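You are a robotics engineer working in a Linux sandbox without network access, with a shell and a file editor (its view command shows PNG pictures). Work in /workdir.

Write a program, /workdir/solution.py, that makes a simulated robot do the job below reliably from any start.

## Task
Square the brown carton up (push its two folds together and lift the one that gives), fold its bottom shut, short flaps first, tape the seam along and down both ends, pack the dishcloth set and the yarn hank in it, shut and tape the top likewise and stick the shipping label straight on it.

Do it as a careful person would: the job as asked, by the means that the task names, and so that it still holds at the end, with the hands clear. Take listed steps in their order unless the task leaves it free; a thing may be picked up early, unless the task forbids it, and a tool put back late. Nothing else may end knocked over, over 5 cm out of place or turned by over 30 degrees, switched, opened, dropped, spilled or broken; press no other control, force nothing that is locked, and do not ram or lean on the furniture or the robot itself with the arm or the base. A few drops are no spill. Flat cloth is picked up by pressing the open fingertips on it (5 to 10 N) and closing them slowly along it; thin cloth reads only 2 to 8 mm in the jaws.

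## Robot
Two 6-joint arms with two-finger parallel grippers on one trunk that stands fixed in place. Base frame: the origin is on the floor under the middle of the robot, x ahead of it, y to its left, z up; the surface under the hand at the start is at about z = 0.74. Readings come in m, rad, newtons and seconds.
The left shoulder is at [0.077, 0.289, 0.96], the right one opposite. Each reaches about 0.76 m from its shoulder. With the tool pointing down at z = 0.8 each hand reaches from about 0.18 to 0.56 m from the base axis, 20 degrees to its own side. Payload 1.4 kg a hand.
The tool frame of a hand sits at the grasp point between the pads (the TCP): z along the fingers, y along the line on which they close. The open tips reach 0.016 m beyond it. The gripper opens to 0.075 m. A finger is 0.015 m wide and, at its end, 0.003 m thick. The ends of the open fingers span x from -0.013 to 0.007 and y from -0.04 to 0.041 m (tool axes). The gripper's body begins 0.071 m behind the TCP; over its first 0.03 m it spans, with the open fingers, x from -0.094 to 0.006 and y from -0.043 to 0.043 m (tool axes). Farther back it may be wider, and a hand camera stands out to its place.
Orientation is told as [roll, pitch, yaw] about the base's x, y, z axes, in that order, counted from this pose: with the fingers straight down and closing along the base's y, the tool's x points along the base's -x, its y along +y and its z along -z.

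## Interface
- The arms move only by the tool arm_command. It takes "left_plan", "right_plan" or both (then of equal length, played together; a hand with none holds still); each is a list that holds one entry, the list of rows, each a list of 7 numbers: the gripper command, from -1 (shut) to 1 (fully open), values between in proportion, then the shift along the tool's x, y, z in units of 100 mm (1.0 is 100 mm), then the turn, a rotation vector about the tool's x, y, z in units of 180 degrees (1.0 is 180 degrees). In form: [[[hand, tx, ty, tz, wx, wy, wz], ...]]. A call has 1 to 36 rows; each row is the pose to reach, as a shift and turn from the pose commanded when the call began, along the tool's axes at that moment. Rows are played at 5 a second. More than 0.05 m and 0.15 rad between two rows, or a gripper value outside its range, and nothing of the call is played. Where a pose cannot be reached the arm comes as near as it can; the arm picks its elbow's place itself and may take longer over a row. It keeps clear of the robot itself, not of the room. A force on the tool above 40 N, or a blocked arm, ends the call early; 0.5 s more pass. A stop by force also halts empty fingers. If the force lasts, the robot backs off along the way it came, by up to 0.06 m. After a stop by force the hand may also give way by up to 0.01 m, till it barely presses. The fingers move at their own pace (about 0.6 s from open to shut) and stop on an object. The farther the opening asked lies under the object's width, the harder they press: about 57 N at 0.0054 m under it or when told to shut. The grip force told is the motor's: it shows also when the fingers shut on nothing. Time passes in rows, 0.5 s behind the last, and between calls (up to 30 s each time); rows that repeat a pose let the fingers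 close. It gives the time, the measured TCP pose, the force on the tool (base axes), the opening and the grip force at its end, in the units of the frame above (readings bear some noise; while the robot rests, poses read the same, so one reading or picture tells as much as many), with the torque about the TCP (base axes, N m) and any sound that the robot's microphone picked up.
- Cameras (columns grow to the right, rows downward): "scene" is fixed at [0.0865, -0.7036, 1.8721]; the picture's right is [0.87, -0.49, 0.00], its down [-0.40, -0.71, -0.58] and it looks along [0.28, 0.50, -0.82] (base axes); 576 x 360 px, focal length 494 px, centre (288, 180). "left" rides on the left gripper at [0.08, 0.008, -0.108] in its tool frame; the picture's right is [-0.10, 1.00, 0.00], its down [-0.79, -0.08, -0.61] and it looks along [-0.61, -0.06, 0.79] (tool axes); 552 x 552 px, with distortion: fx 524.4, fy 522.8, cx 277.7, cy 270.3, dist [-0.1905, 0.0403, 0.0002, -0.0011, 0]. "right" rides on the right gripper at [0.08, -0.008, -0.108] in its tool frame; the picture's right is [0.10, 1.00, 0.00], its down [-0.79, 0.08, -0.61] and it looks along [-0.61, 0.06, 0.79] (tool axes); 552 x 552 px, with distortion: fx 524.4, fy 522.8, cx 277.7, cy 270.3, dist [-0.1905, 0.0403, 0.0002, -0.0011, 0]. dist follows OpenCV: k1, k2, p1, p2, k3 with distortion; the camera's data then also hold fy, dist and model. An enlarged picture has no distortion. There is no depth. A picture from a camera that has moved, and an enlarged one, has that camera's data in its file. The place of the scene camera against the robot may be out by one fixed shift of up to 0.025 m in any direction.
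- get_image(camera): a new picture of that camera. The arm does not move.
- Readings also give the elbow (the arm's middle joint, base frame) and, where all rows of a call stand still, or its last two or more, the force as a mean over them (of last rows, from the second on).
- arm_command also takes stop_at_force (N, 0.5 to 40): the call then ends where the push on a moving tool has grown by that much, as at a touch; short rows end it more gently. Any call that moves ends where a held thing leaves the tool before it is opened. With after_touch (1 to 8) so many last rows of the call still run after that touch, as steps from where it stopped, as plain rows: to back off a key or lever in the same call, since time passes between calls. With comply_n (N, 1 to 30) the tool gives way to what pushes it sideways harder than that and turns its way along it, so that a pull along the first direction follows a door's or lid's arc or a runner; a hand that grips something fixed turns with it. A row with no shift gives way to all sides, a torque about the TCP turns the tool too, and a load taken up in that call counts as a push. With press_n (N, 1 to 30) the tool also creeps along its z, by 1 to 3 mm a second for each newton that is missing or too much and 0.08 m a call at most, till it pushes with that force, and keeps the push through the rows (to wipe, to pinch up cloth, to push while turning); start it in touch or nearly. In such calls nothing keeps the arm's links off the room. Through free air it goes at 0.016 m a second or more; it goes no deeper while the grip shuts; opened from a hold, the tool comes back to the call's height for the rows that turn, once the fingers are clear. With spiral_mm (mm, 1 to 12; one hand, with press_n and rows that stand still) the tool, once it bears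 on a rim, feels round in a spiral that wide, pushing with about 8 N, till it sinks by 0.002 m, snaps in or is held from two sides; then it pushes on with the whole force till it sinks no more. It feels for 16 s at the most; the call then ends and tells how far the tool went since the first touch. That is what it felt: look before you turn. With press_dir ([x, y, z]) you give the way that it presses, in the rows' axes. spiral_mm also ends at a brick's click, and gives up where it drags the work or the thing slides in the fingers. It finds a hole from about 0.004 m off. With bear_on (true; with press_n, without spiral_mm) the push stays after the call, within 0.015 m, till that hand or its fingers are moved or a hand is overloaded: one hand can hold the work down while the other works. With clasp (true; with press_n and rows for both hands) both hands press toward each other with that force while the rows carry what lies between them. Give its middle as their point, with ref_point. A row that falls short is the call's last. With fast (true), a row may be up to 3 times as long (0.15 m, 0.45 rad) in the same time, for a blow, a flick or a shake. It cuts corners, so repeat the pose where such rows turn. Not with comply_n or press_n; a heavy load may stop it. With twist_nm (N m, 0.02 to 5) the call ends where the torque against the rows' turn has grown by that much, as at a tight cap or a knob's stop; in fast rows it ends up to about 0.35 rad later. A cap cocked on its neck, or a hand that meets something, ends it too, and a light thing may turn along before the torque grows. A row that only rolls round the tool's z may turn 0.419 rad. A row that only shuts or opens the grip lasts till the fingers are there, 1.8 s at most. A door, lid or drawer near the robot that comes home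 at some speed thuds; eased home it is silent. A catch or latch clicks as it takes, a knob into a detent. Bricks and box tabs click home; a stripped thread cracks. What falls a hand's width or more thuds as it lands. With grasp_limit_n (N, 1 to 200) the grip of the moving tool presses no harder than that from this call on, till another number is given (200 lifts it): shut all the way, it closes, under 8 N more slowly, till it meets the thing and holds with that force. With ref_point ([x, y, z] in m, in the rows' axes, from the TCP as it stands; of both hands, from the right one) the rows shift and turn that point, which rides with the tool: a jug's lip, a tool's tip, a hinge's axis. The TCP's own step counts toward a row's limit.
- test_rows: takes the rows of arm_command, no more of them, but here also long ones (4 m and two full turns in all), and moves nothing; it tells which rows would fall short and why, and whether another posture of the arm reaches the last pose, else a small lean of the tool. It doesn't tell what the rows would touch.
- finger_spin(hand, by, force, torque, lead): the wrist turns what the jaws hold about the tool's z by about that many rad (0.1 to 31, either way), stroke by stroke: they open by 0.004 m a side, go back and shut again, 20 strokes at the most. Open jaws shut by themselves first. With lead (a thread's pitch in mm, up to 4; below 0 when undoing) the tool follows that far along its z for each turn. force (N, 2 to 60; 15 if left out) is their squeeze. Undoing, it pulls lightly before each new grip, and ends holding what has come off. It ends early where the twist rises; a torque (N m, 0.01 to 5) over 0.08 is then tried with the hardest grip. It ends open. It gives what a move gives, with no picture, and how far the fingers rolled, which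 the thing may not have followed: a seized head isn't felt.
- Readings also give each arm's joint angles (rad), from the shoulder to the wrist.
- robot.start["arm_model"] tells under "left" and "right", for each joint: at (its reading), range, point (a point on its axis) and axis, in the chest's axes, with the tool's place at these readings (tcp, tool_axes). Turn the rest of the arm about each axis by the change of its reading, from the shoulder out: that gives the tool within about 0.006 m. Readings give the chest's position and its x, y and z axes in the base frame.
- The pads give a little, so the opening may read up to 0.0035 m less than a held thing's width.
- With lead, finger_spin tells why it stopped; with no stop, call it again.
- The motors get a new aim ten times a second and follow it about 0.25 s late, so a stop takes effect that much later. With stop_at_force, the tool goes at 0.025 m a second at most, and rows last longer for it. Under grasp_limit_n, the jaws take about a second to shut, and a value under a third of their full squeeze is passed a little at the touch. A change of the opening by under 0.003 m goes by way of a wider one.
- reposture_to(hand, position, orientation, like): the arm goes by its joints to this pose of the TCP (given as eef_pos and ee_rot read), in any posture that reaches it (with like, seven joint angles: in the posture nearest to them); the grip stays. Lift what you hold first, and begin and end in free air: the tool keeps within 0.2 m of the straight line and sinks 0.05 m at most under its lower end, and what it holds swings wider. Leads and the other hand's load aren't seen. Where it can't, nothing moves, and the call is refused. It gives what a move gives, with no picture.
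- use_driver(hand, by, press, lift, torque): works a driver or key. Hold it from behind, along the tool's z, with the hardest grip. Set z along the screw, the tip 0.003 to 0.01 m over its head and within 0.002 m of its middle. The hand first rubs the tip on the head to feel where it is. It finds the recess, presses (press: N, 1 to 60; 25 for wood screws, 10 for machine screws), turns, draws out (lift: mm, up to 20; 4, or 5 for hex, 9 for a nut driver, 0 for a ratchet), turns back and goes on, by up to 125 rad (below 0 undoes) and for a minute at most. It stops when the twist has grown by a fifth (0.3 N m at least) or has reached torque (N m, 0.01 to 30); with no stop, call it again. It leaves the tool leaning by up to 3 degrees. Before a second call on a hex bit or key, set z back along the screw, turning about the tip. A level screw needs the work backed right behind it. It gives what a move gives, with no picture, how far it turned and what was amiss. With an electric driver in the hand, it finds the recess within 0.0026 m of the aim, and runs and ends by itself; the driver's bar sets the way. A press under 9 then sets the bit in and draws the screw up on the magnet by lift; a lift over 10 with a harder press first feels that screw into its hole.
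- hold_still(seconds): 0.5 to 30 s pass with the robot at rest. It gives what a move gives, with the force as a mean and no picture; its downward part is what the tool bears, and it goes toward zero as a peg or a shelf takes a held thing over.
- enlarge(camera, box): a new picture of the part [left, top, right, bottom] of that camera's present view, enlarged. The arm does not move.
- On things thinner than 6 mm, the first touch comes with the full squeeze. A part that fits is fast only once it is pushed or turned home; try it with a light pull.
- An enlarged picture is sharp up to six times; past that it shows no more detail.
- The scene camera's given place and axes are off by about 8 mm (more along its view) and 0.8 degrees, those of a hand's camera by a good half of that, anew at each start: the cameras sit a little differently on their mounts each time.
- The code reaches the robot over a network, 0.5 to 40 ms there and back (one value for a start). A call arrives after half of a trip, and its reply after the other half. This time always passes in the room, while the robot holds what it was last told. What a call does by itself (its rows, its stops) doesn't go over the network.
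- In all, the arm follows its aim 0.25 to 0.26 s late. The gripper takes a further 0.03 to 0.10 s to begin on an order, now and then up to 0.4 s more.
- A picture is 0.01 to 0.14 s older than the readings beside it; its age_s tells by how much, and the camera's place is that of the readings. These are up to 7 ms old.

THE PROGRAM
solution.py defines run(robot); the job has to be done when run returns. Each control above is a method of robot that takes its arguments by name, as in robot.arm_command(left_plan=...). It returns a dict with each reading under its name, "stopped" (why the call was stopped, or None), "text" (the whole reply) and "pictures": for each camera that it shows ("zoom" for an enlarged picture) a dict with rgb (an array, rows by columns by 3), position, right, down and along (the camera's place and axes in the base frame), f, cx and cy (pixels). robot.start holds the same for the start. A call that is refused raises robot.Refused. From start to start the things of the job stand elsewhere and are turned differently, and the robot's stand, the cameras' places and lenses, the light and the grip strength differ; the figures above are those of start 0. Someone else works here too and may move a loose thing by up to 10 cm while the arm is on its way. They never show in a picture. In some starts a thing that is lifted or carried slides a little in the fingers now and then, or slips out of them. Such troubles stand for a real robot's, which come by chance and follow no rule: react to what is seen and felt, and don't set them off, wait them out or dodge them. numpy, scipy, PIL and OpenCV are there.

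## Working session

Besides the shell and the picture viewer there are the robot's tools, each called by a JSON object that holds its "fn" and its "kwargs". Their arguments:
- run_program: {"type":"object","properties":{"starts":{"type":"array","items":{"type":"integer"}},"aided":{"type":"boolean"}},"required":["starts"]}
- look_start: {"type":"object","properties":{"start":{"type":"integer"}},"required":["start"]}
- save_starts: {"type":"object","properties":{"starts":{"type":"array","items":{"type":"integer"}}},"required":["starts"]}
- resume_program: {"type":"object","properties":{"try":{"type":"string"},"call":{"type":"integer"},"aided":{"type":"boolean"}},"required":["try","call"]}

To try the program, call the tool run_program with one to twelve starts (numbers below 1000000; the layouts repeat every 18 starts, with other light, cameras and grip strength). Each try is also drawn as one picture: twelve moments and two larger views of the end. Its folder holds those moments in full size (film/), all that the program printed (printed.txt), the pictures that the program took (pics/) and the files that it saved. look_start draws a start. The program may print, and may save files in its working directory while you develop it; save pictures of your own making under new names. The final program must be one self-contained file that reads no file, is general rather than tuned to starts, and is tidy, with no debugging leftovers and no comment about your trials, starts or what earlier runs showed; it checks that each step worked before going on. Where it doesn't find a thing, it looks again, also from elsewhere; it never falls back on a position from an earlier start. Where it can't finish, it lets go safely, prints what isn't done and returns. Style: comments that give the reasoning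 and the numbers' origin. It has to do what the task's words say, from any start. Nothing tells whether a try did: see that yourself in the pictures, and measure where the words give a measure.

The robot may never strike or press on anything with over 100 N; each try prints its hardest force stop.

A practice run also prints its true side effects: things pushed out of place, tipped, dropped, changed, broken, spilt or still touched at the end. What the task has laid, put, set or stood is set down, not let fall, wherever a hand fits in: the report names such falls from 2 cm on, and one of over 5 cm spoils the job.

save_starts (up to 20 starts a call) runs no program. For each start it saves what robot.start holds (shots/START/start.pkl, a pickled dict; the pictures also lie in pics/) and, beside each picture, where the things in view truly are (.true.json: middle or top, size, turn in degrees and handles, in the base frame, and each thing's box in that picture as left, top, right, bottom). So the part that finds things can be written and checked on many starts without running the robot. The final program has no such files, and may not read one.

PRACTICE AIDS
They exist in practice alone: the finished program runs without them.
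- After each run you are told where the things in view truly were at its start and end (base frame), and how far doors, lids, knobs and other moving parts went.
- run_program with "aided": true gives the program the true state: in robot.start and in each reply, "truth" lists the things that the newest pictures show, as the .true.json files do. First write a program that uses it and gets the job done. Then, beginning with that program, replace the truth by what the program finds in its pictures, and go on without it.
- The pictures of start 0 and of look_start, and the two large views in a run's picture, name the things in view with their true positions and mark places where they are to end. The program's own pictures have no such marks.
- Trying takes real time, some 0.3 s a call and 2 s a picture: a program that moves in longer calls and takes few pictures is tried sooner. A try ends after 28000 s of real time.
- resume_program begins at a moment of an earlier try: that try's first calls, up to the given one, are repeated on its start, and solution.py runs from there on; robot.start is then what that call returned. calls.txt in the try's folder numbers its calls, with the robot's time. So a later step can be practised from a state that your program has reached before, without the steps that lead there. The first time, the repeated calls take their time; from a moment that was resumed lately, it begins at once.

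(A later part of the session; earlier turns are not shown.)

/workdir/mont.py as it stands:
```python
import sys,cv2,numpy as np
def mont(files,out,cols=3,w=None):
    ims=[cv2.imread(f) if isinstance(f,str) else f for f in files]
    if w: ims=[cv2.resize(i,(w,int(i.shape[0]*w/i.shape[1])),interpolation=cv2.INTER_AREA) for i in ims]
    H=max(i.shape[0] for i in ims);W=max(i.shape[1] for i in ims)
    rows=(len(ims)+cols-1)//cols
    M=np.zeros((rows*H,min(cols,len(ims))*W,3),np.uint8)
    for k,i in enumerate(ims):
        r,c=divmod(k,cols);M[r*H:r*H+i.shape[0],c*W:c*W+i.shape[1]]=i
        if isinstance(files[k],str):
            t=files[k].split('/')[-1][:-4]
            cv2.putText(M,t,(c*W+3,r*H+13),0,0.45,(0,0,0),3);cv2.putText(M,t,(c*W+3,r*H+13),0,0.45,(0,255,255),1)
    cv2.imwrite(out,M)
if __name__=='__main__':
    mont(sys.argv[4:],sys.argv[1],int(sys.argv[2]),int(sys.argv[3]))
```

View /workdir/runs/084_start103/film.png

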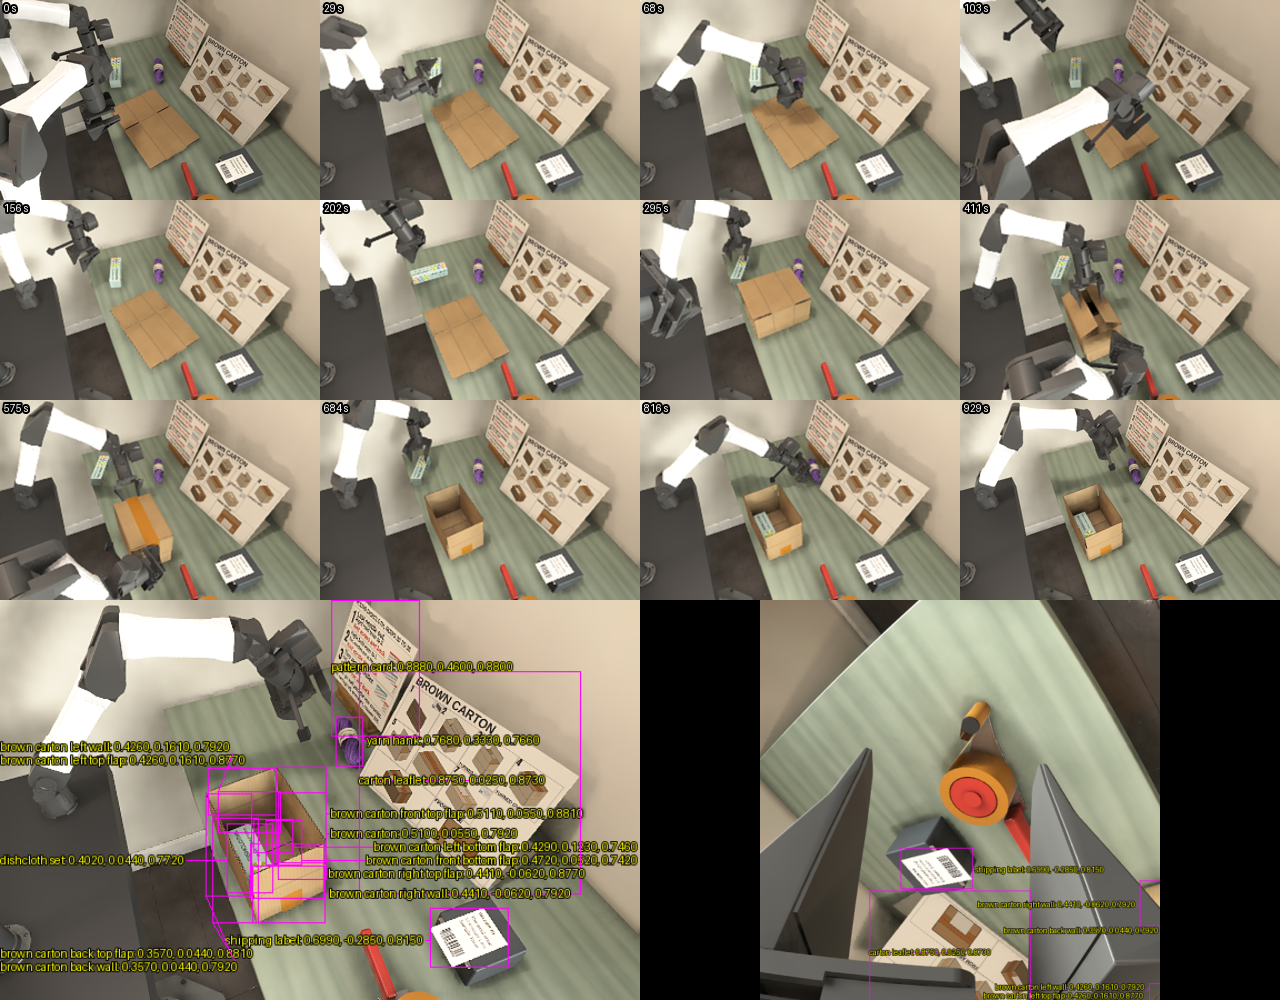

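View /workdir/runs/084_start104/film.png

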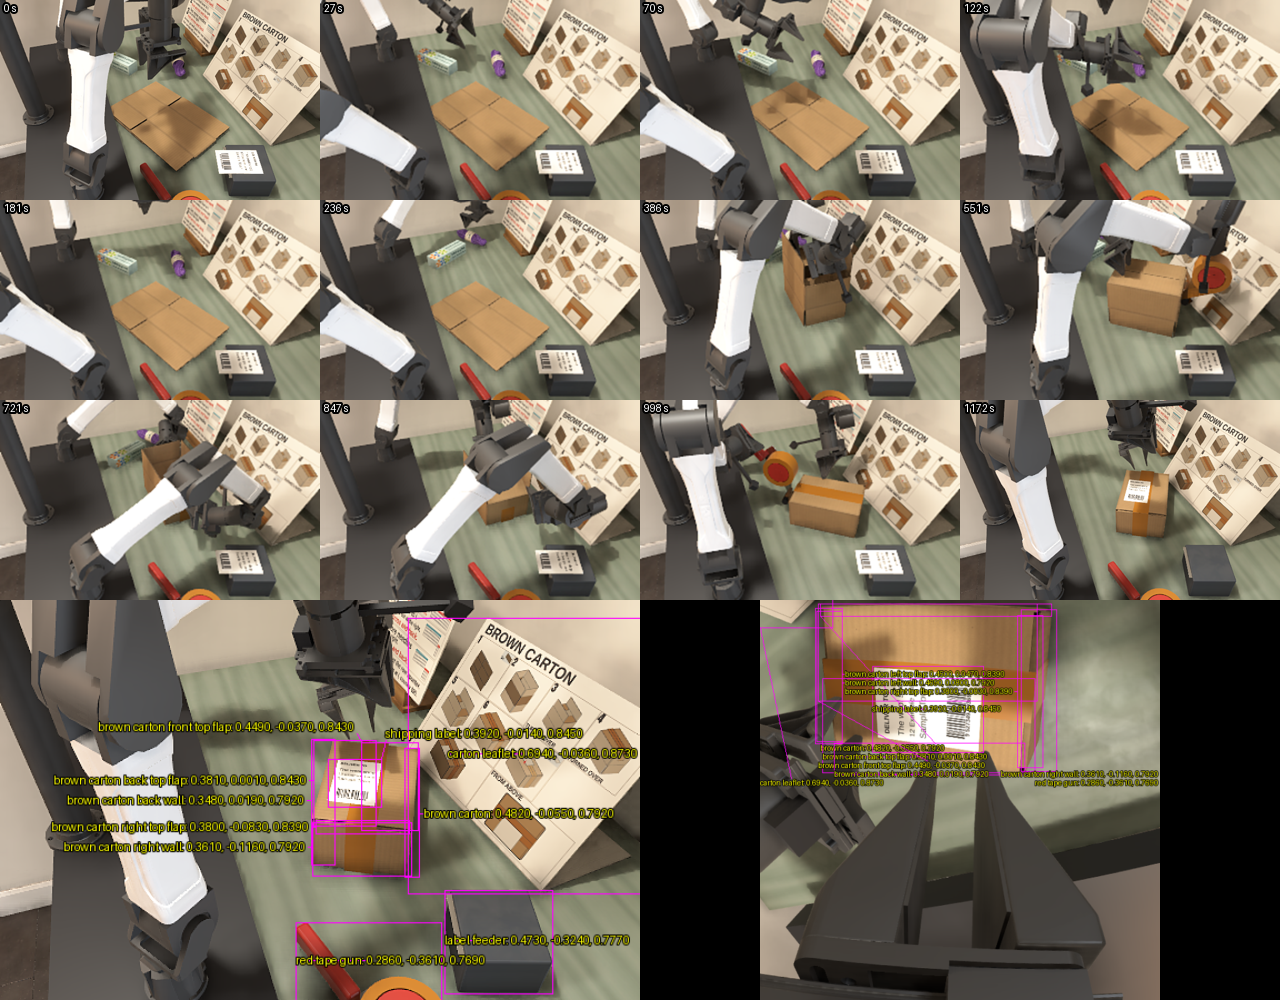

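```bash
cd /workdir; cat src/9_job.py
```

```text
# ------------------------------------------------------------------- the job

TRIES = 6  # for each step


def lack(distance, wanted):
    return max(wanted - distance, 0)


def near(frame, goal):
    return apart(frame, goal) < 0.02 and abs(yaw_of(inverse(goal) @ frame)) < 6


def facing(x, y):
    """A place for the carton, turned so that it spares both wrists alike."""
    return on_table(x, y, 75 * y)


class Job:
    def __init__(self, robot):
        self.arms = arms = Arms(robot)
        self.bench = bench = Bench(robot, arms)
        self.handling = Handling(arms, bench)
        self.carton = Carton(arms, bench)
        self.taping = Taping(arms, bench, self.handling)
        self.labelling = Labelling(arms, bench, self.handling)
        self.spot = self.open_spot = self.flat_spot = None
        self.needed = []  # the room that the carton and the left hand need
        self.wall_angle = 0

    def steps(self):
        def shutting(face, height):
            return [(f"folding the {face}'s short flaps", partial(self.fold_short_flaps, height)),
                    (f"folding the {face}'s long flaps", partial(self.fold_long_flaps, height)),
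                    (f"taping the {face}", partial(self.tape, height)),
                    ("putting the gun back", self.taping.return_gun),
                    (f"checking the {face}'s tape", partial(self.check_tape, height))]

        square = partial(tube, 90)
        bottom_up, top_up = partial(standing, BOTTOM_UP), partial(standing, TOP_UP)
        taped = partial(bottom_up, 90, 90, 90)
        return [
            ("finding the things", self.plan),
            ("squaring the carton up", self.square_up),
            ("turning it bottom up", partial(self.tumble, square, HINGE, bottom_up, TUBE)),
            *shutting("bottom", BOTTOM_UP),
            ("laying it on its side", partial(self.tumble, taped, TUBE, lying_shut, HINGE)),
            ("turning it top up", partial(self.tumble, lying_shut, HINGE, top_up, TOP_UP / 2)),
            ("packing the dishcloth set", partial(self.pack, CLOTHS, -1)),
            ("packing the yarn hank", partial(self.pack, YARN, 1)),
            *shutting("top", TOP_UP),
            ("laying the label on", self.lay_label),
            ("pressing the label on", self.press_label)]

    def attempt(self, step):
        """Do a step. Each one begins with a look, so after a setback the hands
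        only have to let go before it is done again."""
        for count in range(TRIES):
            try:
                if count:
                    self.let_go()
                return step()
            except Setback as setback:
                print("Setback:", setback)
                dbg('SETBACK', where_of(setback), setback, true())  # dev
        raise Setback("too many setbacks")

    def let_go(self):
        """Take the hands off the work and lay down what they hold."""
        for hand in (RIGHT, LEFT):
            self.arms.back_off(hand)
        self.handling.find_what_slipped()
        if self.arms.load[RIGHT].name == GUN:
            self.taping.put_gun_back()
        if self.arms.load[LEFT].name:
            self.handling.set_down(self.needed)

    def _air(self, points, names=(GUN, LABEL, "leaflet")):
        return min(block.distance(points).min()
                   for name in names for block in self.arms.room[name])

    def _choose_spot(self):
        """Where the carton is to be shut and taped: as near as the table, the
        gun, the feeder and the leaflet allow to (0.42, -0.02), where both
        arms have the most to spare in their joints."""
        def cost(spot):
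            point = spot[:3, 3]
            x, y, _ = point
            crowding = (lack(self._air(point, [GUN]), 0.16) + lack(self._air(point, [LABEL]), 0.2)
                        + lack(self._air(point, ["leaflet"]), 0.18) + lack(x, 0.42) / 2
                        + lack(x - self.bench.near_edge, 0.115))
            return 5 * crowding + np.hypot(x - 0.42, y + 0.02)
        spots = [facing(x, y) for x, y in product(
            np.arange(0.40, 0.52, 0.01), np.arange(-0.12, 0.13, 0.01))]
        self.spot = min(spots, key=cost)
        # To reach into it from above, the left arm needs it a little nearer.
        self.open_spot = facing(max(self.spot[0, 3] - 0.02, 0.395), max(self.spot[1, 3], 0.05))

    def _choose_flat_spot(self):
        """Where the flat carton is to be opened: near the spot, with room for
        the right hand beside it."""
        outline = corners(np.r_[-TUBE:TUBE:7j], np.r_[FOLD:END:7j], (0,))

        def cost(frame):
            hand = self.carton.at_right_fold(frame, 10, 0, 0.02)
            gap = self.arms.gaps(RIGHT, joints_of(RIGHT, hand)[0], 0,
                                 (FLAT, CLOTHS, YARN, "table", "arm")).min()
            crowding = (lack(self._air(apply(frame, outline)), 0.025) + lack(gap, 0.02)
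                        + lack(frame[0, 3] - self.bench.near_edge, 0.1))
            return 8 * crowding + apart(frame, at(y=0.08) @ self.spot)
        self.flat_spot = min((on_table(x, y) for x, y in product(
            np.arange(0.34, 0.53, 0.015), np.arange(-0.05, 0.25, 0.015))), key=cost)

    def plan(self):
        self.bench.survey()
        self._choose_spot()
        self._choose_flat_spot()
        dbg('spots', xy(self.spot), xy(self.open_spot), xy(self.flat_spot))  # dev

    def make_room(self, flat_spot):
        """Move the items out of the way of the carton and the left hand."""
        self.needed = [Block(self.spot, (-0.14, -0.14, 0), (0.14, 0.14, 0.1)),
                       Block(self.open_spot, (-TUBE, -END, 0), (TUBE, 0.16, 0.1)),
                       Block(flat_spot, (-TUBE, FOLD, 0), (TUBE, 0.19, 0.1)),
                       Block(flat_spot, (-0.02, 0, 0), (0.1, 0.28, 0.1))]
        for name in (CLOTHS, YARN, CLOTHS):  # the first may have waited for the second's place
            points = self.arms.room[name][0].points(7)
            if min(block.distance(points).min() for block in self.needed) < 0.005:
                self.handling.take_item(name, ANY_GRASP)
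                self.handling.set_down(self.needed)

    def square_up(self):
        for _ in range(12):
            if self.wall_angle > 20:
                _, self.wall_angle = self.bench.see_carton(self.wall_angle, tube=tube)
            if 78 < self.wall_angle < 102:
                self.bench.note_carton(self.bench.carton, tube(90))
                self.make_room(self.bench.carton)  # it may have slid toward an item
                return
            if self.wall_angle > 20:
                self.make_room(self.bench.carton)
                self.wall_angle = self.carton.fold_over(self.wall_angle)
                continue
            self.make_room(self.flat_spot)
            self.bench.locate(FLAT)
            if near(self.bench.carton, self.flat_spot):
                self.make_room(self.bench.carton)
                self.wall_angle = 30  # it may give, even if the push ends early
                self.wall_angle = self.carton.push_folds_together()
            else:
                self.carton.slide(self.flat_spot)
        raise Setback("the carton did not stay square")

    def tumble(self, before, height, after, new_height):
        """Turn the carton head over heels, from one shape to another."""
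        for _ in range(3):
            if "after" in self.bench.see_carton(before=before, after=after):
                return
            self.carton.carry(self.open_spot, height, new_height)
            self.bench.note_carton(self.open_spot, after())
        raise Setback("the carton did not turn over")

    def bring(self, goal, height, **shapes):
        """Carry the standing carton to a frame, unless it is there; returns
        which of some shapes it has."""
        for _ in range(4):
            name, = self.bench.see_carton(**shapes)
            if near(self.bench.carton, goal):
                return name
            self.carton.carry(goal, height - 0.04)
            self.bench.note_carton(goal, self.bench.shape)
        raise Setback("the carton did not get to its place")

    def fold_short_flaps(self, height):
        shapes = {"upright": partial(standing, height), "folded": partial(standing, height, 68)}
        self.bring(self.open_spot, height, **shapes)
        self.carton.fold_short_flaps(height)
        self.check_folded(shapes)

    def fold_long_flaps(self, height):
        shapes = {"upright": partial(standing, height, 68),
                  "begun": partial(standing, height, 85, 0, 40),
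                  "folded": partial(standing, height, 87, 52, 52)}
        begun = self.bring(self.open_spot, height, **shapes) != "upright"
        self.carton.fold_long_flaps(height, begun)
        self.check_folded(shapes)

    def check_folded(self, shapes):
        self.bench.note_carton(self.bench.carton, shapes["folded"]())
        if "folded" not in self.bench.see_carton(**shapes):
            raise Setback("the flaps did not stay folded")

    def tape(self, height):
        self.bring(self.spot @ rz(TAPING_YAW), height)
        top = self.bench.carton @ at(z=height)
        self.taping.hold_shut(top)
        self.taping.take_gun()
        self.taping.lay(top)
        self.bench.note_carton(self.bench.carton, standing(height, 90, 90, 90))

    def check_tape(self, height):
        self.bring(self.spot, height)
        if not all(self.taping.covered(self.bench.carton @ at(z=height), hand) for hand in SIDE):
            self.tape(height)
            self.taping.return_gun()
            raise Setback("the tape had a gap, and another strip has been laid")

    def pack(self, name, side):
        self.bring(self.open_spot, TOP_UP)
        if name in self.arms.room:
            if not self.handling.within_reach(name, UPRIGHT_GRASP):
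                self.handling.take_item(name, ANY_GRASP)
                self.handling.set_down([])
            self.handling.pack(name, side)
        if not self.handling.packed(side):
            self.bench.locate(name)
            raise Setback(f"the {name} does not lie in the carton")

    def lay_label(self):
        self.bring(self.labelling.plan(self.spot), TOP_UP)
        if self.arms.load[RIGHT].name != LABEL:
            self.labelling.take()
        self.labelling.lay()

    def press_label(self):
        self.labelling.press_on()
        self.bench.see_carton()
        if not self.labelling.straight():
            raise Setback("the label does not lie flat and straight")


def run(robot):
    job = Job(robot)
    steps = job.steps()
    try:
        while steps:
            job.attempt(steps[0][1])
            del steps[0]
        print("The carton is packed, taped and labelled.")
    except (Setback, robot.Refused):
        print("Not done:", "; ".join(what for what, _ in steps))
        with suppress(Setback, robot.Refused):
            job.let_go()
            for hand in SIDE:
                job.arms.park(hand, lambda bulk: 0)
```

```bash
cd /workdir; cat src/6_handling.py; awk '{print}' runs/084_start103/calls.txt | awk '$0 ~ /./' | sed -n '1,3p' | cut -c1-200; grep -n "" runs/084_start103/calls.txt | awk -F: '{print $2}' | cut -c1-110 | tail -110 | head -70
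```

```text
# ----------------------------------------------------- taking and setting down

@dataclass
class Grasp:
    """The ways to take a thing."""
    ways: list  # (cost, the tool's poses in its frame, from the hover to the hold)
    opening: float
    width: tuple  # what the jaws may read when they have it
    force: float


HOVER = 0.07  # from this much higher the fingers clear a thing and can see it


def item_way(flip=0, tilt=0, roll=0):
    """Along the fingers toward an item's middle, and just short of it."""
    line = rz(flip) @ at(z=0.026) @ rx(roll) @ ry(tilt)
    return [line @ at(z=z) @ DOWN for z in (HOVER, 0.008)]


def raised(pose, height):
    return at(z=height) @ pose


class Handling:
    """Picks things up and puts them down."""

    def __init__(self, arms, bench):
        self.arms, self.bench = arms, bench
        self.hold = None  # the left hand's pose in the frame of the item in it

    def _best_way(self, name, grasp):
        return self.arms.choose(
            THINGS[name].hand, grasp.ways, lambda _, way: self.bench.place[name] @ way,
            grasp.opening, (name, "table"), lambda cost, _: cost)[1]

    def within_reach(self, name, grasp):
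        poses = self.bench.place[name] @ self._best_way(name, grasp)
        return self.arms.solve(THINGS[name].hand, poses)[1].min() > 0.04

    def line_up(self, name, grasp):
        """Hover over a thing till the hand's camera sees it where the hand
        expects it, since it may have been moved meanwhile. Returns the way."""
        arms, bench, thing = self.arms, self.bench, THINGS[name]
        for _ in range(5):
            frame, way = bench.place[name], self._best_way(name, grasp)
            arms.travel(thing.hand, frame @ way[0], grasp.opening)
            seen = bench.look(thing.hand).settle(name, frame)
            if seen is None:
                bench.find_again(name)
                continue
            bench.note(name, seen)
            if apart(seen, frame) < 0.02 and abs(yaw_of(inverse(frame) @ seen)) < 8:
                return way
        raise Setback(f"the hand did not get over the {name}")

    def take(self, name, grasp):
        """Shut the fingers on a thing; returns the tool's pose in its frame."""
        arms, hand = self.arms, THINGS[name].hand
        for _ in range(3):
            way = self.line_up(name, grasp)
            poses = self.bench.place[name] @ way
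            arms.move({hand: poses}, speed=0.05, dwell=0.2)
            dbg('reach', name, (arms.pose(hand) - poses[-1])[:3, 3])  # dev
            if apart(arms.pose(hand), poses[-1]) < 0.012:
                arms.shut(hand, grasp.force)
                dbg('take', name, arms.opening(hand), xy(self.bench.place[name]), true(name))  # dev
                if grasp.width[0] < arms.opening(hand) < grasp.width[1]:
                    del arms.room[name]
                    return way[-1]
                arms.move(jaws={hand: grasp.opening}, dwell=0.4)
            arms.move({hand: poses[::-1]})
        raise Setback(f"the fingers did not get hold of the {name}")

    def take_item(self, name, grasp):
        arms, self.hold = self.arms, self.take(name, grasp)
        balls = [(x, 0, 0.026, 0.032) for x in (-0.075, -0.035, 0.035, 0.075)]
        arms.load[LEFT] = Load(name, place_balls(inverse(self.hold), balls), 1.0)
        # An end that lies under the robot's beam is drawn out first.
        ends = apply(self.bench.place[name], corners(*zip(*THINGS[name].blocks[0])))
        out = at(max(BEAM.high[0] + 0.01 - ends[:, 0].min(), 0)) @ arms.aim[LEFT]
        arms.move({LEFT: [raised(out, 0.008), raised(out, HOVER)]}, speed=0.08)
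        inhand(LEFT, name, self.hold)  # dev

    def off_centre(self, name):
        """How far along the tool's x the held item's middle lies from its aim."""
        frame = self.arms.pose(LEFT) @ inverse(self.hold)
        seen = self.bench.look(LEFT).centre_on(frame, name)
        return (inverse(frame) @ seen)[0, 3] * self.hold[0, 0]

    def release(self, hand, opening):
        self.arms.load[hand] = Load()
        self.arms.move(push={hand: 0.0}, jaws={hand: opening}, dwell=0.6)

    def find_what_slipped(self):
        """Jaws that have shut all the way have lost their load. Unless that was
        in the carton, it lies on the table again."""
        arms = self.arms
        for hand, load in list(arms.load.items()):
            if load.weight and arms.opening(hand) < 0.01:
                self.release(hand, WIDE)
                x, y, _ = abs(arms.tips(hand, self.bench.carton))
                if hand == RIGHT or x > HINGE or y > END:
                    self.bench.locate(load.name)

    def set_down(self, needed):
        """Set the item down on the nearest bare place that is out of some
        blocks and where an upright hand can take it again."""
        arms, bench = self.arms, self.bench
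        name, hold = arms.load[LEFT].name, self.hold
        old, bare = bench.place[name], cKDTree(bench.bare)
        plan = corners(np.r_[-0.1:0.1:5j], (-0.035, 0.035), (0,))
        blocks = needed + [b for other in (*THINGS, "leaflet", "walls")
                           for b in arms.room.get(other, ())]

        def crowding(frame):
            points = apply(frame, plan)
            air = min(block.distance(points + (0, 0, 0.025)).min() for block in blocks)
            off_table = max(bare.query(points)[0].max() - 0.008, 0)
            return 40 * (max(0.03 - air, 0) + off_table) + apart(frame, old)

        def poses(frame):
            return [raised(frame @ h, z) for h in (hold, item_way(flip)[-1])
                    for z in (0, HOVER)]

        flip = 0 if hold[0, 0] < 0 else 180
        frames = [on_table(x, y, yaw + flip) for x, y, yaw in product(
            np.arange(0.22, 0.56, 0.03), np.arange(0.1, 0.65, 0.03), range(-90, 91, 30))]
        frames = [f for f in frames if arms.solve(LEFT, poses(f))[1].min() > 0.1]
        options = [(f,) for f in sorted(frames or [old], key=crowding)[:60]]
        frame, = arms.choose(LEFT, options, poses, WIDE, ("table",), crowding)
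        dbg('shift', name, xy(old), xy(frame), crowding(frame))  # dev
        arms.travel(LEFT, raised(frame @ hold, HOVER))
        inhand(LEFT, name, hold)  # dev
        arms.move({LEFT: frame @ hold}, push={LEFT: (0, 0, -2)}, speed=0.06)
        self.release(LEFT, WIDE)
        arms.move({LEFT: raised(frame @ hold, HOVER)})
        bench.note(name, frame)

    def _in_carton(self, z, side=0.0):
        """The hand with an item at a height over the carton's floor, toward its
        near (-1) or its far (1) wall. The hand is too broad to stand upright
        there, so it leans to the middle. High up, the wrist only gets there if
        the fingers point outward."""
        pose = self.bench.carton @ tool_at(0.034 * side, 0, item_way()[-1][2, 3] + z,
                                           lean=14 * side, spin=-90)
        pivot = at(*pose[:3, 3]) @ rz(bearing(LEFT, pose[:3, 3]))
        tilted = pivot @ ry(-np.arange(0, 26, 2)) @ inverse(pivot) @ pose
        return tilted[np.minimum(self.arms.solve(LEFT, tilted)[1], 0.06).argmax()]

    def pack(self, name, side):
        """Lay an item along a long wall of the carton."""
        arms, bench = self.arms, self.bench
        self.take_item(name, UPRIGHT_GRASP)
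        way = [self._in_carton(z, share * side) for z, share in (
            (OVER_FLAPS, 0), (0.15, 0), (0.115, 0.2), (0.06, 1), (0.012, 1))]
        arms.travel(LEFT, way[0])
        bench.confirm_carton()
        inhand(LEFT, name, self.hold)  # dev
        off = self.off_centre(name)
        dbg('off', off)  # dev
        if abs(off) > 0.018:  # the hand would then not fit in beside the end wall
            raise Setback(f"the {name} has slid in the fingers")
        way = way @ at(-off)
        arms.move({LEFT: way}, speed=0.06)
        arms.move(push={LEFT: (0, 0, -2)}, dwell=0.2)
        dbg('pack', arms.tips(LEFT, bench.carton), arms.opening(LEFT), true(name), true())  # dev
        self.release(LEFT, min(arms.opening(LEFT) + 0.012, WIDE))
        arms.move({LEFT: way[::-1]}, speed=0.08)

    def packed(self, side):
        """Whether something hides the board along a long wall of the carton."""
        self.arms.travel(LEFT, self._in_carton(OVER_FLAPS), WIDE)
        view, lying = self.bench.look(LEFT), self.bench.carton @ at(0.04 * side, 0, 0.055)
        patch = [corners((-0.02, 0.02), (-0.08, 0.08), (0,))]
        dbg('packed', view.judge(lying, patch, view.colour("board"))); snap('packed', view, (lying, patch))  # dev
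        # The hank is slim and its band is board-coloured, so it may only hide half.
        return view.judge(lying, patch, view.colour("board"))[1] < 0.8


OVER_FLAPS = TOP_UP + FLAP + 0.035
FULL_GRIP = 200
ITEM_GRIP = 12  # the full grip would crush the dishcloth box
# The items are 0.052 and 0.055 m wide; the pads take up to 0.0035 m off that.
# A hand that is to go into the carton has to hold them upright.
UPRIGHT_GRASP = Grasp([(0, item_way(flip)) for flip in (0, 180)], WIDE, (0.03, 0.062), ITEM_GRIP)
ANY_GRASP = Grasp([(abs(tilt) / 40 + abs(roll) / 11, item_way(flip, tilt, roll))
                   for flip, tilt, roll in product((0, 180), (0, -15, -30), range(-24, 25, 6))],
                  WIDE, (0.03, 0.066), ITEM_GRIP)


1 0.9 s reposture_to
2 7.0 s arm_command
3 7.0 s enlarge
283 598.7 s arm_command
284 598.7 s enlarge
285 609.9 s arm_command
286 611.6 s arm_command
287 619.7 s arm_command
288 619.7 s enlarge
289 620.6 s arm_command
290 622.0 s arm_command
291 626.5 s arm_command
292 628.1 s arm_command
293 629.8 s arm_command
294 634.3 s arm_command
295 634.3 s enlarge
296 634.6 s enlarge
297 645.0 s arm_command
298 649.5 s arm_command
299 658.1 s arm_command
300 658.1 s enlarge
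301 659.2 s arm_command
302 660.5 s arm_command
303 665.1 s arm_command
304 666.6 s arm_command
305 668.3 s arm_command
306 672.1 s arm_command
307 678.3 s arm_command
308 678.3 s enlarge
309 678.5 s enlarge
310 684.0 s arm_command
311 684.0 s get_image
312 686.9 s arm_command
313 690.2 s arm_command
314 691.7 s arm_command
315 700.7 s arm_command
316 700.7 s enlarge
317 700.8 s get_image
318 705.4 s arm_command
319 706.3 s arm_command
320 707.6 s arm_command
321 711.1 s arm_command
322 711.9 s arm_command
323 711.9 s get_image
324 714.7 s arm_command
325 714.8 s enlarge
326 722.3 s arm_command
327 722.3 s get_image
328 724.2 s arm_command
329 724.2 s get_image
330 727.8 s arm_command
331 727.8 s get_image
332 737.0 s arm_command
333 737.0 s get_image
334 749.6 s arm_command
335 750.8 s arm_command
336 752.5 s arm_command
337 753.6 s arm_command
338 755.7 s arm_command
339 755.8 s enlarge
340 756.6 s reposture_to
341 768.7 s arm_command
342 768.7 s get_image
343 780.4 s arm_command
344 780.4 s get_image
345 791.5 s arm_command
346 791.5 s get_image
347 798.6 s arm_command
348 798.6 s get_image
349 806.6 s arm_command
350 806.6 s get_image
351 815.7 s arm_command
352 815.7 s get_image
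```

```bash
cd /workdir; cat src/2_arms.py
```

```text
# -------------------------------------------------------------------- motion

ROWS_PER_SECOND, ROWS_PER_CALL = 5, 36
ROW_SHIFT, ROW_TURN = 0.047, 0.14  # just inside what one row may do
AIR = 0.03  # kept round a travelling arm: it covers sag and cut corners
# The beam under the arms, as far out as test_rows keeps the hands from it.
BEAM = Block(at(), (-0.3, -0.5, TABLE), (0.16, 0.5, 0.9))


def each(value_of):
    return {hand: value_of(hand) for hand in SIDE}


@dataclass
class Load:
    """What a hand holds, in the tool's axes."""
    name: str = ""
    balls: tuple = ()
    weight: float = 0.0
    middle: tuple = (0.0, 0.0, 0.0)
    contact: tuple = (0.0, 0.0, 0.0)  # where the hand's push acts


class Arms:
    """Moves the arms. They are soft, so a push is had by commanding each
    joint as far beyond its aim as the torque for that push deflects it."""

    def __init__(self, robot):
        self.robot, self.reply = robot, robot.start
        self.zero = {hand: np.zeros(6) for hand in SIDE}  # joints at reading 0
        self.shift = dict.fromkeys(SIDE, at())  # of the mounts, from the model's
        self.sense = {hand: np.zeros(6) for hand in SIDE}  # their last way
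        self.torque = {hand: np.zeros(6) for hand in SIDE}
        self.push = {hand: np.zeros(3) for hand in SIDE}
        self.aim, self.sent = each(self.pose), each(self.reading)
        self.home = each(self.joints)
        self.unsure = set(SIDE)  # hands whose commanded pose is only guessed
        self.idle = set(SIDE)  # hands that may be sent out of the other's way
        self.jaws = {hand: WIDE for hand in SIDE}
        self.load = {hand: Load() for hand in SIDE}
        self.heard = ""
        self.chance = np.random.default_rng(0)
        # The obstacles by name. The robot's own are its mast and the arms' mounts.
        self.room = {
            "table": [Block(at(), (-1, -2, 0), (2, 2, TABLE))],
            "robot": [Block(at(), (-0.3, -0.08, 0), (0.0, 0.08, 2))]
            + [Block(at(*mount(hand)), (-0.05, -0.05, -0.1), (0.05, 0.05, 0.0))
               for hand in SIDE]}

    # ---- readings

    def reading(self, hand):
        roll, pitch, yaw = np.degrees(self.reply[hand + "_ee_rot"])
        return (at(*self.reply[hand + "_eef_pos"])
                @ rz(yaw) @ ry(pitch) @ rx(roll) @ DOWN)

    def unread(self, hand, joints):
        """How far the joints truly are beyond their readings."""
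        sag = np.r_[0, SAG * np.sin(np.cumsum(joints[1:4])), 0, 0]
        return (self.zero[hand] + sag - FLEX * self.torque[hand]
                - PLAY * self.sense[hand])

    def corrected(self, hand, reading):
        joints = joints_of(hand, reading)[0]
        return self.shift[hand] @ tool_of(hand, joints + self.unread(hand, joints))

    def pose(self, hand):
        return self.corrected(hand, self.reading(hand))

    def solve(self, hand, poses):
        """As joints_of, for the arm as it has been calibrated."""
        return joints_of(hand, inverse(self.shift[hand]) @ poses, self.zero[hand])

    def nearest(self, hand, pose):
        """A pose within the joints' ranges. Where need be, it keeps the fingers'
        place and gives up some of their direction."""
        low = LOWEST + np.maximum(self.zero[hand], 0) + 0.02
        high = HIGHEST + np.minimum(self.zero[hand], 0) - 0.02
        for _ in range(8):
            joints, spare = self.solve(hand, pose)
            if spare > 0.015:
                break
            near = tool_of(hand, np.clip(joints, low, high))
            pose = at(*(pose - near)[:3, 3]) @ near
        return pose

    def adjust(self, hand, zero, shift):
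        joints = self.solve(hand, self.aim[hand])[0]
        self.zero[hand] = self.zero[hand] + zero
        self.shift[hand] = self.shift[hand] @ shift
        self.aim[hand] = self.shift[hand] @ tool_of(hand, joints + zero)

    def tips(self, hand, frame=at()):
        """Where the fingers' ends are, in a frame."""
        return apply(inverse(frame) @ self.pose(hand), TIP)

    def opening(self, hand):
        return self.reply[hand + "_gripper_width"]

    def joints(self, hand):
        return joints_of(hand, self.aim[hand])[0]

    # ---- straight moves

    def move(self, paths=None, push=None, jaws=None, speed=0.12, dwell=0.0):
        """Take hands along poses (as many for one as for the other) while
        their pushes change to the given ones. A hand that moves and is given
        no push ends with none."""
        paths, push, jaws = dict(paths or {}), dict(push or {}), jaws or {}
        self.jaws.update(jaws)
        for hand in {*push, *jaws} - set(paths):
            paths[hand] = self.aim[hand]
            push.setdefault(hand, self.push[hand])
        self.idle -= set(paths)
        count = max(np.size(path) // 16 for path in paths.values())
        stops = {hand: zip(np.broadcast_to(path, (count, 4, 4)).copy(),
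                           np.zeros((count, 3)) + push.get(hand, 0.0))
                 for hand, path in paths.items()}
        rows = [{hand: (self.aim[hand], self.push[hand]) for hand in paths}]
        for _ in range(count):
            goal = {hand: next(stops[hand]) for hand in paths}
            rows += self._subdivide(rows[-1], goal, speed)
        rows += rows[-1:] * round(dwell * ROWS_PER_SECOND)
        commands = [{hand: self._command(hand, *row[hand]) for hand in paths}
                    for row in rows[1:]]
        self._run(commands)

    def _run(self, commands, jolts=1, cuts=6):
        """Play commands. A call also ends at a row that the robot cuts short to
        keep clear of itself, and when a chattering fingertip trips the force
        limit for an instant; a few times, the rest is played all the same."""
        rows = [{hand: self.sent[hand] for hand in commands[0]}]
        for goal in commands:
            last = rows[-1]
            steps = 1 + int(max(
                max(apart(last[h], goal[h]) / ROW_SHIFT,
                    length(turn_between(last[h], goal[h])) / ROW_TURN) for h in goal))
            rows += [{h: blend(last[h], goal[h], (i + 1) / steps) for h in goal}
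                     for i in range(steps)]
        played = self._play(rows[1:1 + ROWS_PER_CALL])
        stopped, rest = self.reply["stopped"], rows[1 + played:]
        # A stop also takes the push from a hand that was holding the work.
        holding = any(self.push[hand].any() for hand in SIDE if hand not in rows[0])
        if stopped and jolts and "force" in stopped and not holding:
            self._run(rows[played:], jolts - 1, cuts)
        elif stopped or rest and not cuts:
            for hand in SIDE if stopped else rows[0]:
                self.aim[hand], self.push[hand] = self.pose(hand), np.zeros(3)
            raise Setback(stopped or "the robot is in its own way")
        elif rest:
            self._run(rest, jolts, cuts - (played < ROWS_PER_CALL))

    def lower(self, hand, depth):
        """Go down, by a depth at most, till something holds the hand up."""
        for _ in range(round(depth / 0.008)):
            before = self.pose(hand)[2, 3]
            self.move({hand: at(z=-0.008) @ self.aim[hand]})
            if self.pose(hand)[2, 3] > max(self.aim[hand][2, 3] + 0.005, before - 0.003):
                return True
        return False

    def back_off(self, hand):
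        """Stop pushing, let go of what is only pinched, and draw back."""
        empty = not self.load[hand].name
        self.move(push={hand: 0.0}, dwell=0.4,
                  jaws={hand: max(self.jaws[hand], 0.015)} if empty else None)
        way = [at(z=0.3 * back) @ self.aim[hand] @ at(z=-back) for back in np.r_[0:0.06:7j]]
        clear = self.gaps(hand, joints_of(hand, way)[0]).min(1) >= min(
            self.gaps(hand, self.joints(hand)).min(), 0.01)
        farthest = np.flatnonzero(clear & (self.solve(hand, way)[1] > 0)).max(initial=0)
        self.move({hand: way[farthest]}, speed=0.05)

    def shut(self, hand, force):
        """Shut a hand on something, pressing no harder than a force."""
        self.jaws[hand] = 0
        self._play([{hand: self.sent[hand]}] * 7, grasp_limit_n=force)

    @staticmethod
    def _subdivide(start, goal, speed):
        """Rows that keep to the speed, to 0.12 rad and to 3 N a row."""
        ends = {hand: start[hand] + goal[hand] for hand in goal}
        steps = 1 + int(max(
            max(apart(a, b) * ROWS_PER_SECOND / speed,
                length(turn_between(a, b)) / 0.12, length(g - f) / 3)
            for a, f, b, g in ends.values()))
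        return [{hand: (blend(a, b, share), f + share * (g - f))
                 for hand, (a, f, b, g) in ends.items()}
                for share in np.arange(1, steps + 1) / steps]

    def _command(self, hand, pose, push):
        """The pose to command so that the hand gets to `pose` and pushes."""
        pose = self.nearest(hand, pose)
        (before, joints), load = self.solve(hand, [self.aim[hand], pose])[0], self.load[hand]
        moved = (joints - before) / TRAIL
        self.sense[hand] = np.clip(self.sense[hand] + 1.5 * moved, -1, 1)
        self.aim[hand], self.push[hand] = pose, push
        self.torque[hand] = (torques(hand, joints, load.contact, push)
                             + torques(hand, joints, load.middle, (0, 0, load.weight)))
        joints = (joints - self.unread(hand, joints) + TRAIL * self.sense[hand]
                  + self.torque[hand] / STIFFNESS)
        return tool_of(hand, np.clip(joints, LOWEST + 0.003, HIGHEST - 0.003))

    def _play(self, commands, **options):
        """One call of arm_command; returns the number of rows that it began."""
        plans = {}
        for hand in commands[0]:
            start, grip = self.sent[hand], 2 * self.jaws[hand] / WIDE - 1
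            plans[hand + "_plan"] = [[
                np.r_[grip, 10 * (inverse(start) @ row[hand])[:3, 3],
                      turn_between(start, row[hand]) / np.pi].tolist()
                for row in commands]]
        self.reply = self.robot.arm_command(**plans, **options)
        self.heard += str(self.reply.get("heard", ""))
        text = self.reply["text"]
        ended = re.search(r"stopped in row (\d+)|as the arm can: row (\d+)", text)
        played = min(int(ended[ended.lastindex]), len(commands)) if ended else len(commands)
        for hand, last in commands[played - 1].items():
            before = commands[played - 2][hand] if played > 1 else self.sent[hand]
            short = re.search(hand + r" hand out of reach.*short by (\S+) m and (\S+) rad", text)
            if short:
                step = apart(before, last) + 0.2 * length(turn_between(before, last))
                missing = float(short[1]) + 0.2 * float(short[2])
                last = blend(last, before, missing / max(step, missing, 1e-6))
                self.unsure.add(hand)
            self.sent[hand] = last
        if self.reply["stopped"]:
            self.sent, self.unsure = each(self.reading), set(SIDE)
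        return played

    def _anchor(self, hand):
        """Rows count from the commanded pose, which no reading tells. Only
        reposture_to sets it outright, so it is sent where the hand is."""
        pose, reading = self.pose(hand), self.reading(hand)
        try:
            self.reply = self.robot.reposture_to(
                hand=hand, position=list(self.reply[hand + "_eef_pos"]),
                orientation=list(self.reply[hand + "_ee_rot"]),
                like=list(self.reply[hand + "_joint angles"]))
        except self.robot.Refused:
            return
        self.aim[hand], self.sent[hand] = pose, reading
        self.unsure.discard(hand)

    # ---- keeping clear

    def bulk(self, hand, joints=None, opening=None):
        """The balls of an arm, then those of its fingers and its load, for one
        posture or many."""
        frames = links(hand, self.joints(hand) if joints is None else joints)
        opening = self.jaws[hand] if opening is None else opening
        held = [*PALM_BALLS, *finger_balls(opening), *self.load[hand].balls]
        parts = UPPER_ARM_BALLS, FOREARM_BALLS, WRIST_BALLS, held
        return np.concatenate(list(map(place_balls, frames, parts)), -2)

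    def gaps(self, hand, joints, opening=None, touching=()):
        """The air between an arm and each obstacle. Its fingers and its load
        do not count against what they are meant to be touching, and the other
        arm does not count at all if it is named as "arm" there."""
        balls = self.bulk(hand, joints, opening)
        gaps = [block.gap(balls[..., :ARM_BALLS if name in touching else None, :])
                for name, blocks in self.room.items() for block in blocks]
        # The robot goes by its readings when it keeps clear of itself.
        read = self.bulk(hand, joints - self.zero[hand], opening)
        gaps.append(BEAM.gap(read - np.r_[self.shift[hand][:3, 3], 0]))
        if "arm" not in touching:
            gaps.append(gap_between(balls, self.bulk(OTHER[hand])))
        return np.stack(gaps, -1)

    def ease(self, hand, poses, opening=None, touching=()):
        """How easily an arm takes all of these poses: 1 with 0.3 rad in every
        joint and 0.03 m of air to spare, below 0 if it cannot take them."""
        joints = joints_of(hand, poses)[0]
        ease = min(self.solve(hand, poses)[1].min() / 0.3, 1)
        if ease < -1:
            return ease - 10
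        if OTHER[hand] in self.idle:
            touching = (*touching, "arm")
        return min(ease, self.gaps(hand, joints, opening, touching).min() / AIR)

    def choose(self, hand, options, poses_of, opening=None, touching=(),
               cost=lambda *option: 0.0):
        """The option (a tuple) whose poses come easiest, less their cost. The
        last fifth of the ease counts five times."""
        def merit(option):
            ease = self.ease(hand, poses_of(*option), opening, touching)
            return ease + 4 * min(ease - 0.2, 0) - cost(*option)
        return max(options, key=merit)

    def travel(self, hand, pose, opening=None):
        """Go to a pose through free air, by the joints and round obstacles."""
        if hand in self.unsure:
            self._anchor(hand)
        opening = self.jaws[hand] if opening is None else opening
        goal, other = joints_of(hand, self.nearest(hand, pose))[0], OTHER[hand]
        if other in self.idle:
            balls = self.bulk(hand, goal)
            self.park(other, lambda bulk: 10 * max(0.1 - gap_between(balls, bulk), 0))
        route = self._route(hand, goal, max(opening, self.jaws[hand]))
        self.move({hand: tool_of(hand, route)}, jaws={hand: opening}, speed=0.22)

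    def park(self, hand, nuisance):
        """Leave an arm idle, and draw it in if its bulk is then less of a nuisance."""
        now = self.joints(hand)

        def cost(joints):
            tight = self.gaps(hand, joints).min() < AIR / 2
            return nuisance(self.bulk(hand, joints)) + tight + 0.005 * length(joints - now)

        best = min([now] + [np.array([swing, *bent, np.pi / 2, now[5]])
                            for swing in np.arange(-1.2, 0.7, 0.3) for bent in DRAWN_IN], key=cost)
        idle, self.idle = self.idle | {hand}, set()
        if best is not now:
            self.travel(hand, tool_of(hand, best))
        self.idle = idle

    def _route(self, hand, goal, opening):
        """The straight way if it is clear; else a detour, found by moving two
        waypoints about at random and keeping what improves it."""
        start = self.joints(hand)
        air = np.minimum(self.gaps(hand, np.array([start, goal]), opening), AIR)
        stride = np.array([0.08, 0.08, 0.08, 0.11, 0.11, 0.11])  # rad a row

        def rate(waypoints):
            stops = [start, *waypoints, goal]
            route = np.vstack([
                np.linspace(a, b, 2 + int(length((b - a) / stride)))[1:]
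                for a, b in zip(stops, stops[1:])])
            # Where it is tight at an end, the air asked for grows from there.
            grown = 0.004 * np.arange(len(route))[:, None]
            asked = np.minimum(air[0] + grown, air[1] + grown[::-1])
            lack = np.minimum(asked, AIR) - self.gaps(hand, route, opening)
            lack = max(lack.max() - 0.002, 0)
            way = length(np.diff(stops, axis=0) / stride).sum()
            return 5000 * lack + way, lack, route

        _, lack, route = rate([])
        if not lack:
            return route
        waypoints = np.linspace(start, goal, 4)[1:3]
        best, chance = rate(waypoints), self.chance
        for count in range(600):
            if count > 150 and not best[1]:
                break
            change = chance.normal(size=(chance.integers(1, 3), 6))
            change *= chance.choice([0.1, 0.3, 0.6]) * (chance.random(6) < 0.6)
            trial = np.clip(waypoints + change, ROAM_LOW, ROAM_HIGH)
            rated = rate(trial)
            if rated[0] < best[0]:
                best, waypoints = rated, trial
        return best[2]


# Detours stay in front of the robot, the only part of the room that is seen.
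ROAM_LOW = np.array([-1.3, -0.6, 0.5, -1.45, 0.15, -2.0])
ROAM_HIGH = np.array([1.3, 1.4, 2.8, 1.45, 3.0, 2.0])
DRAWN_IN = (0.0, 1.5, 1.3), (-0.45, 1.8, 1.4), (-0.45, 1.2, 1.3)  # shoulder, elbow, wrist
```

```bash
cd /workdir; ls runs/084_start103/pics | grep png | awk -F_ '$1>=323' | tr '\n' ' '; rm -f v/a.png; P=runs/084_start103/pics; python3 mont.py v/a.png 4 400 $(ls $P/*.png | awk -F/ '{split($NF,a,"_"); if (a[1]>=323 && a[1]<=352) print}' | head -12)
```

```text
324_right.png 326_zoom.png 331_zoom.png 338_zoom.png 339_zoom.png 344_zoom.png 352_zoom.png 353_zoom.png 356_left.png 361_zoom.png 362_left.png 368_left.png 370_zoom.png 373_left.png 375_left.png 377_left.png 379_left.png 385_zoom.png 389_left.png 391_left.png 393_left.png 395_left.png 397_left.png 400_left.png 402_left.png 404_left.png 406_left.png 408_left.png 414_zoom.png 416_left.png 418_left.png 420_zoom.png 421_zoom.png 432_zoom.png 
```

View /workdir/v/a.png

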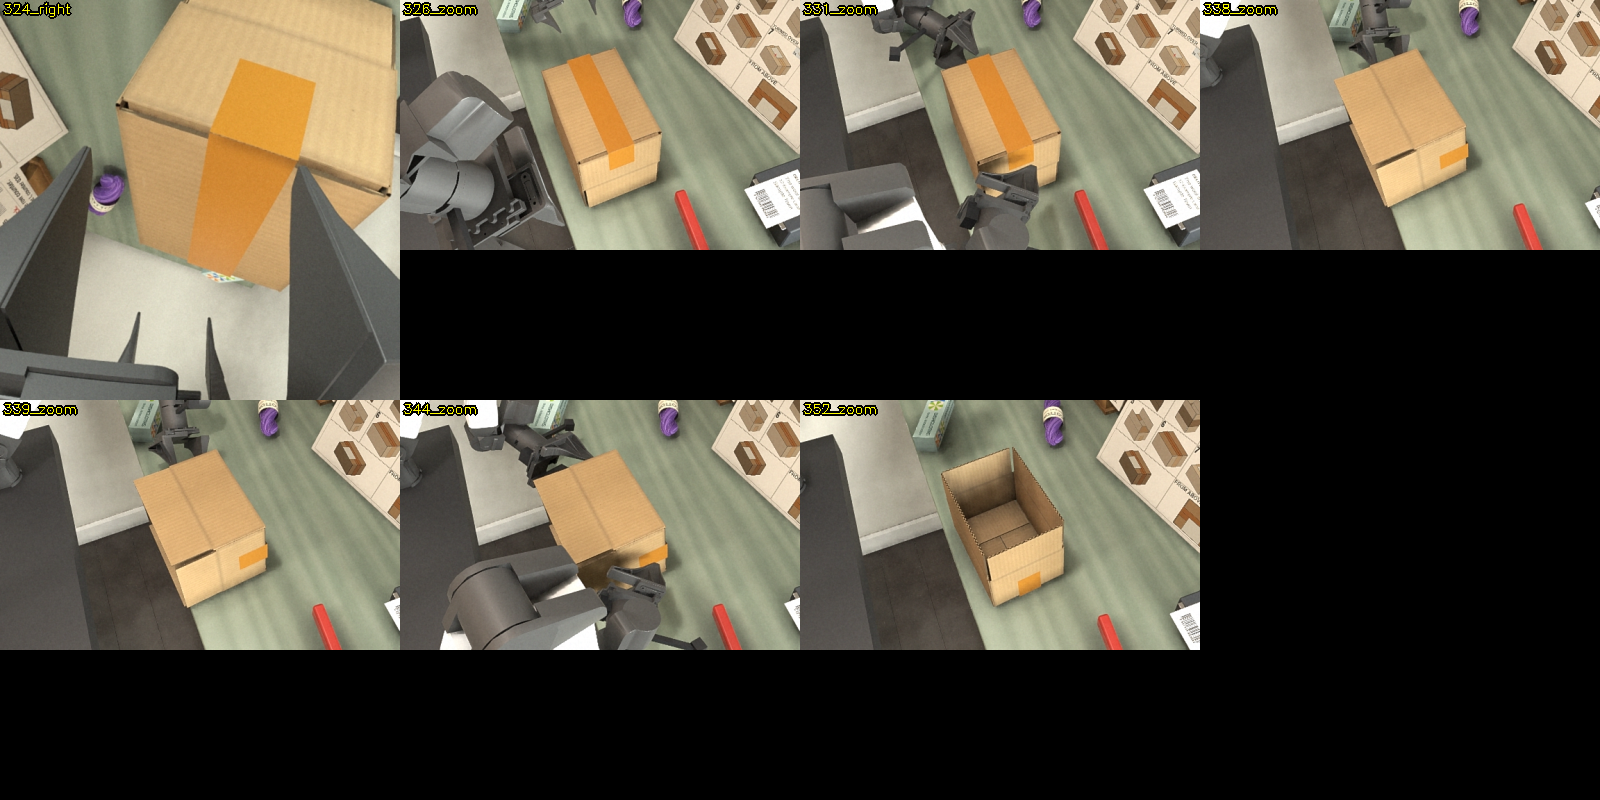

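```bash
cd /workdir; rm -f v/a.png; P=runs/084_start103/pics; python3 mont.py v/a.png 4 380 $P/370_zoom.png $P/379_left.png $P/385_zoom.png $P/389_left.png $P/391_left.png $P/397_left.png $P/406_left.png $P/414_zoom.png
```

```text
(no output)
```

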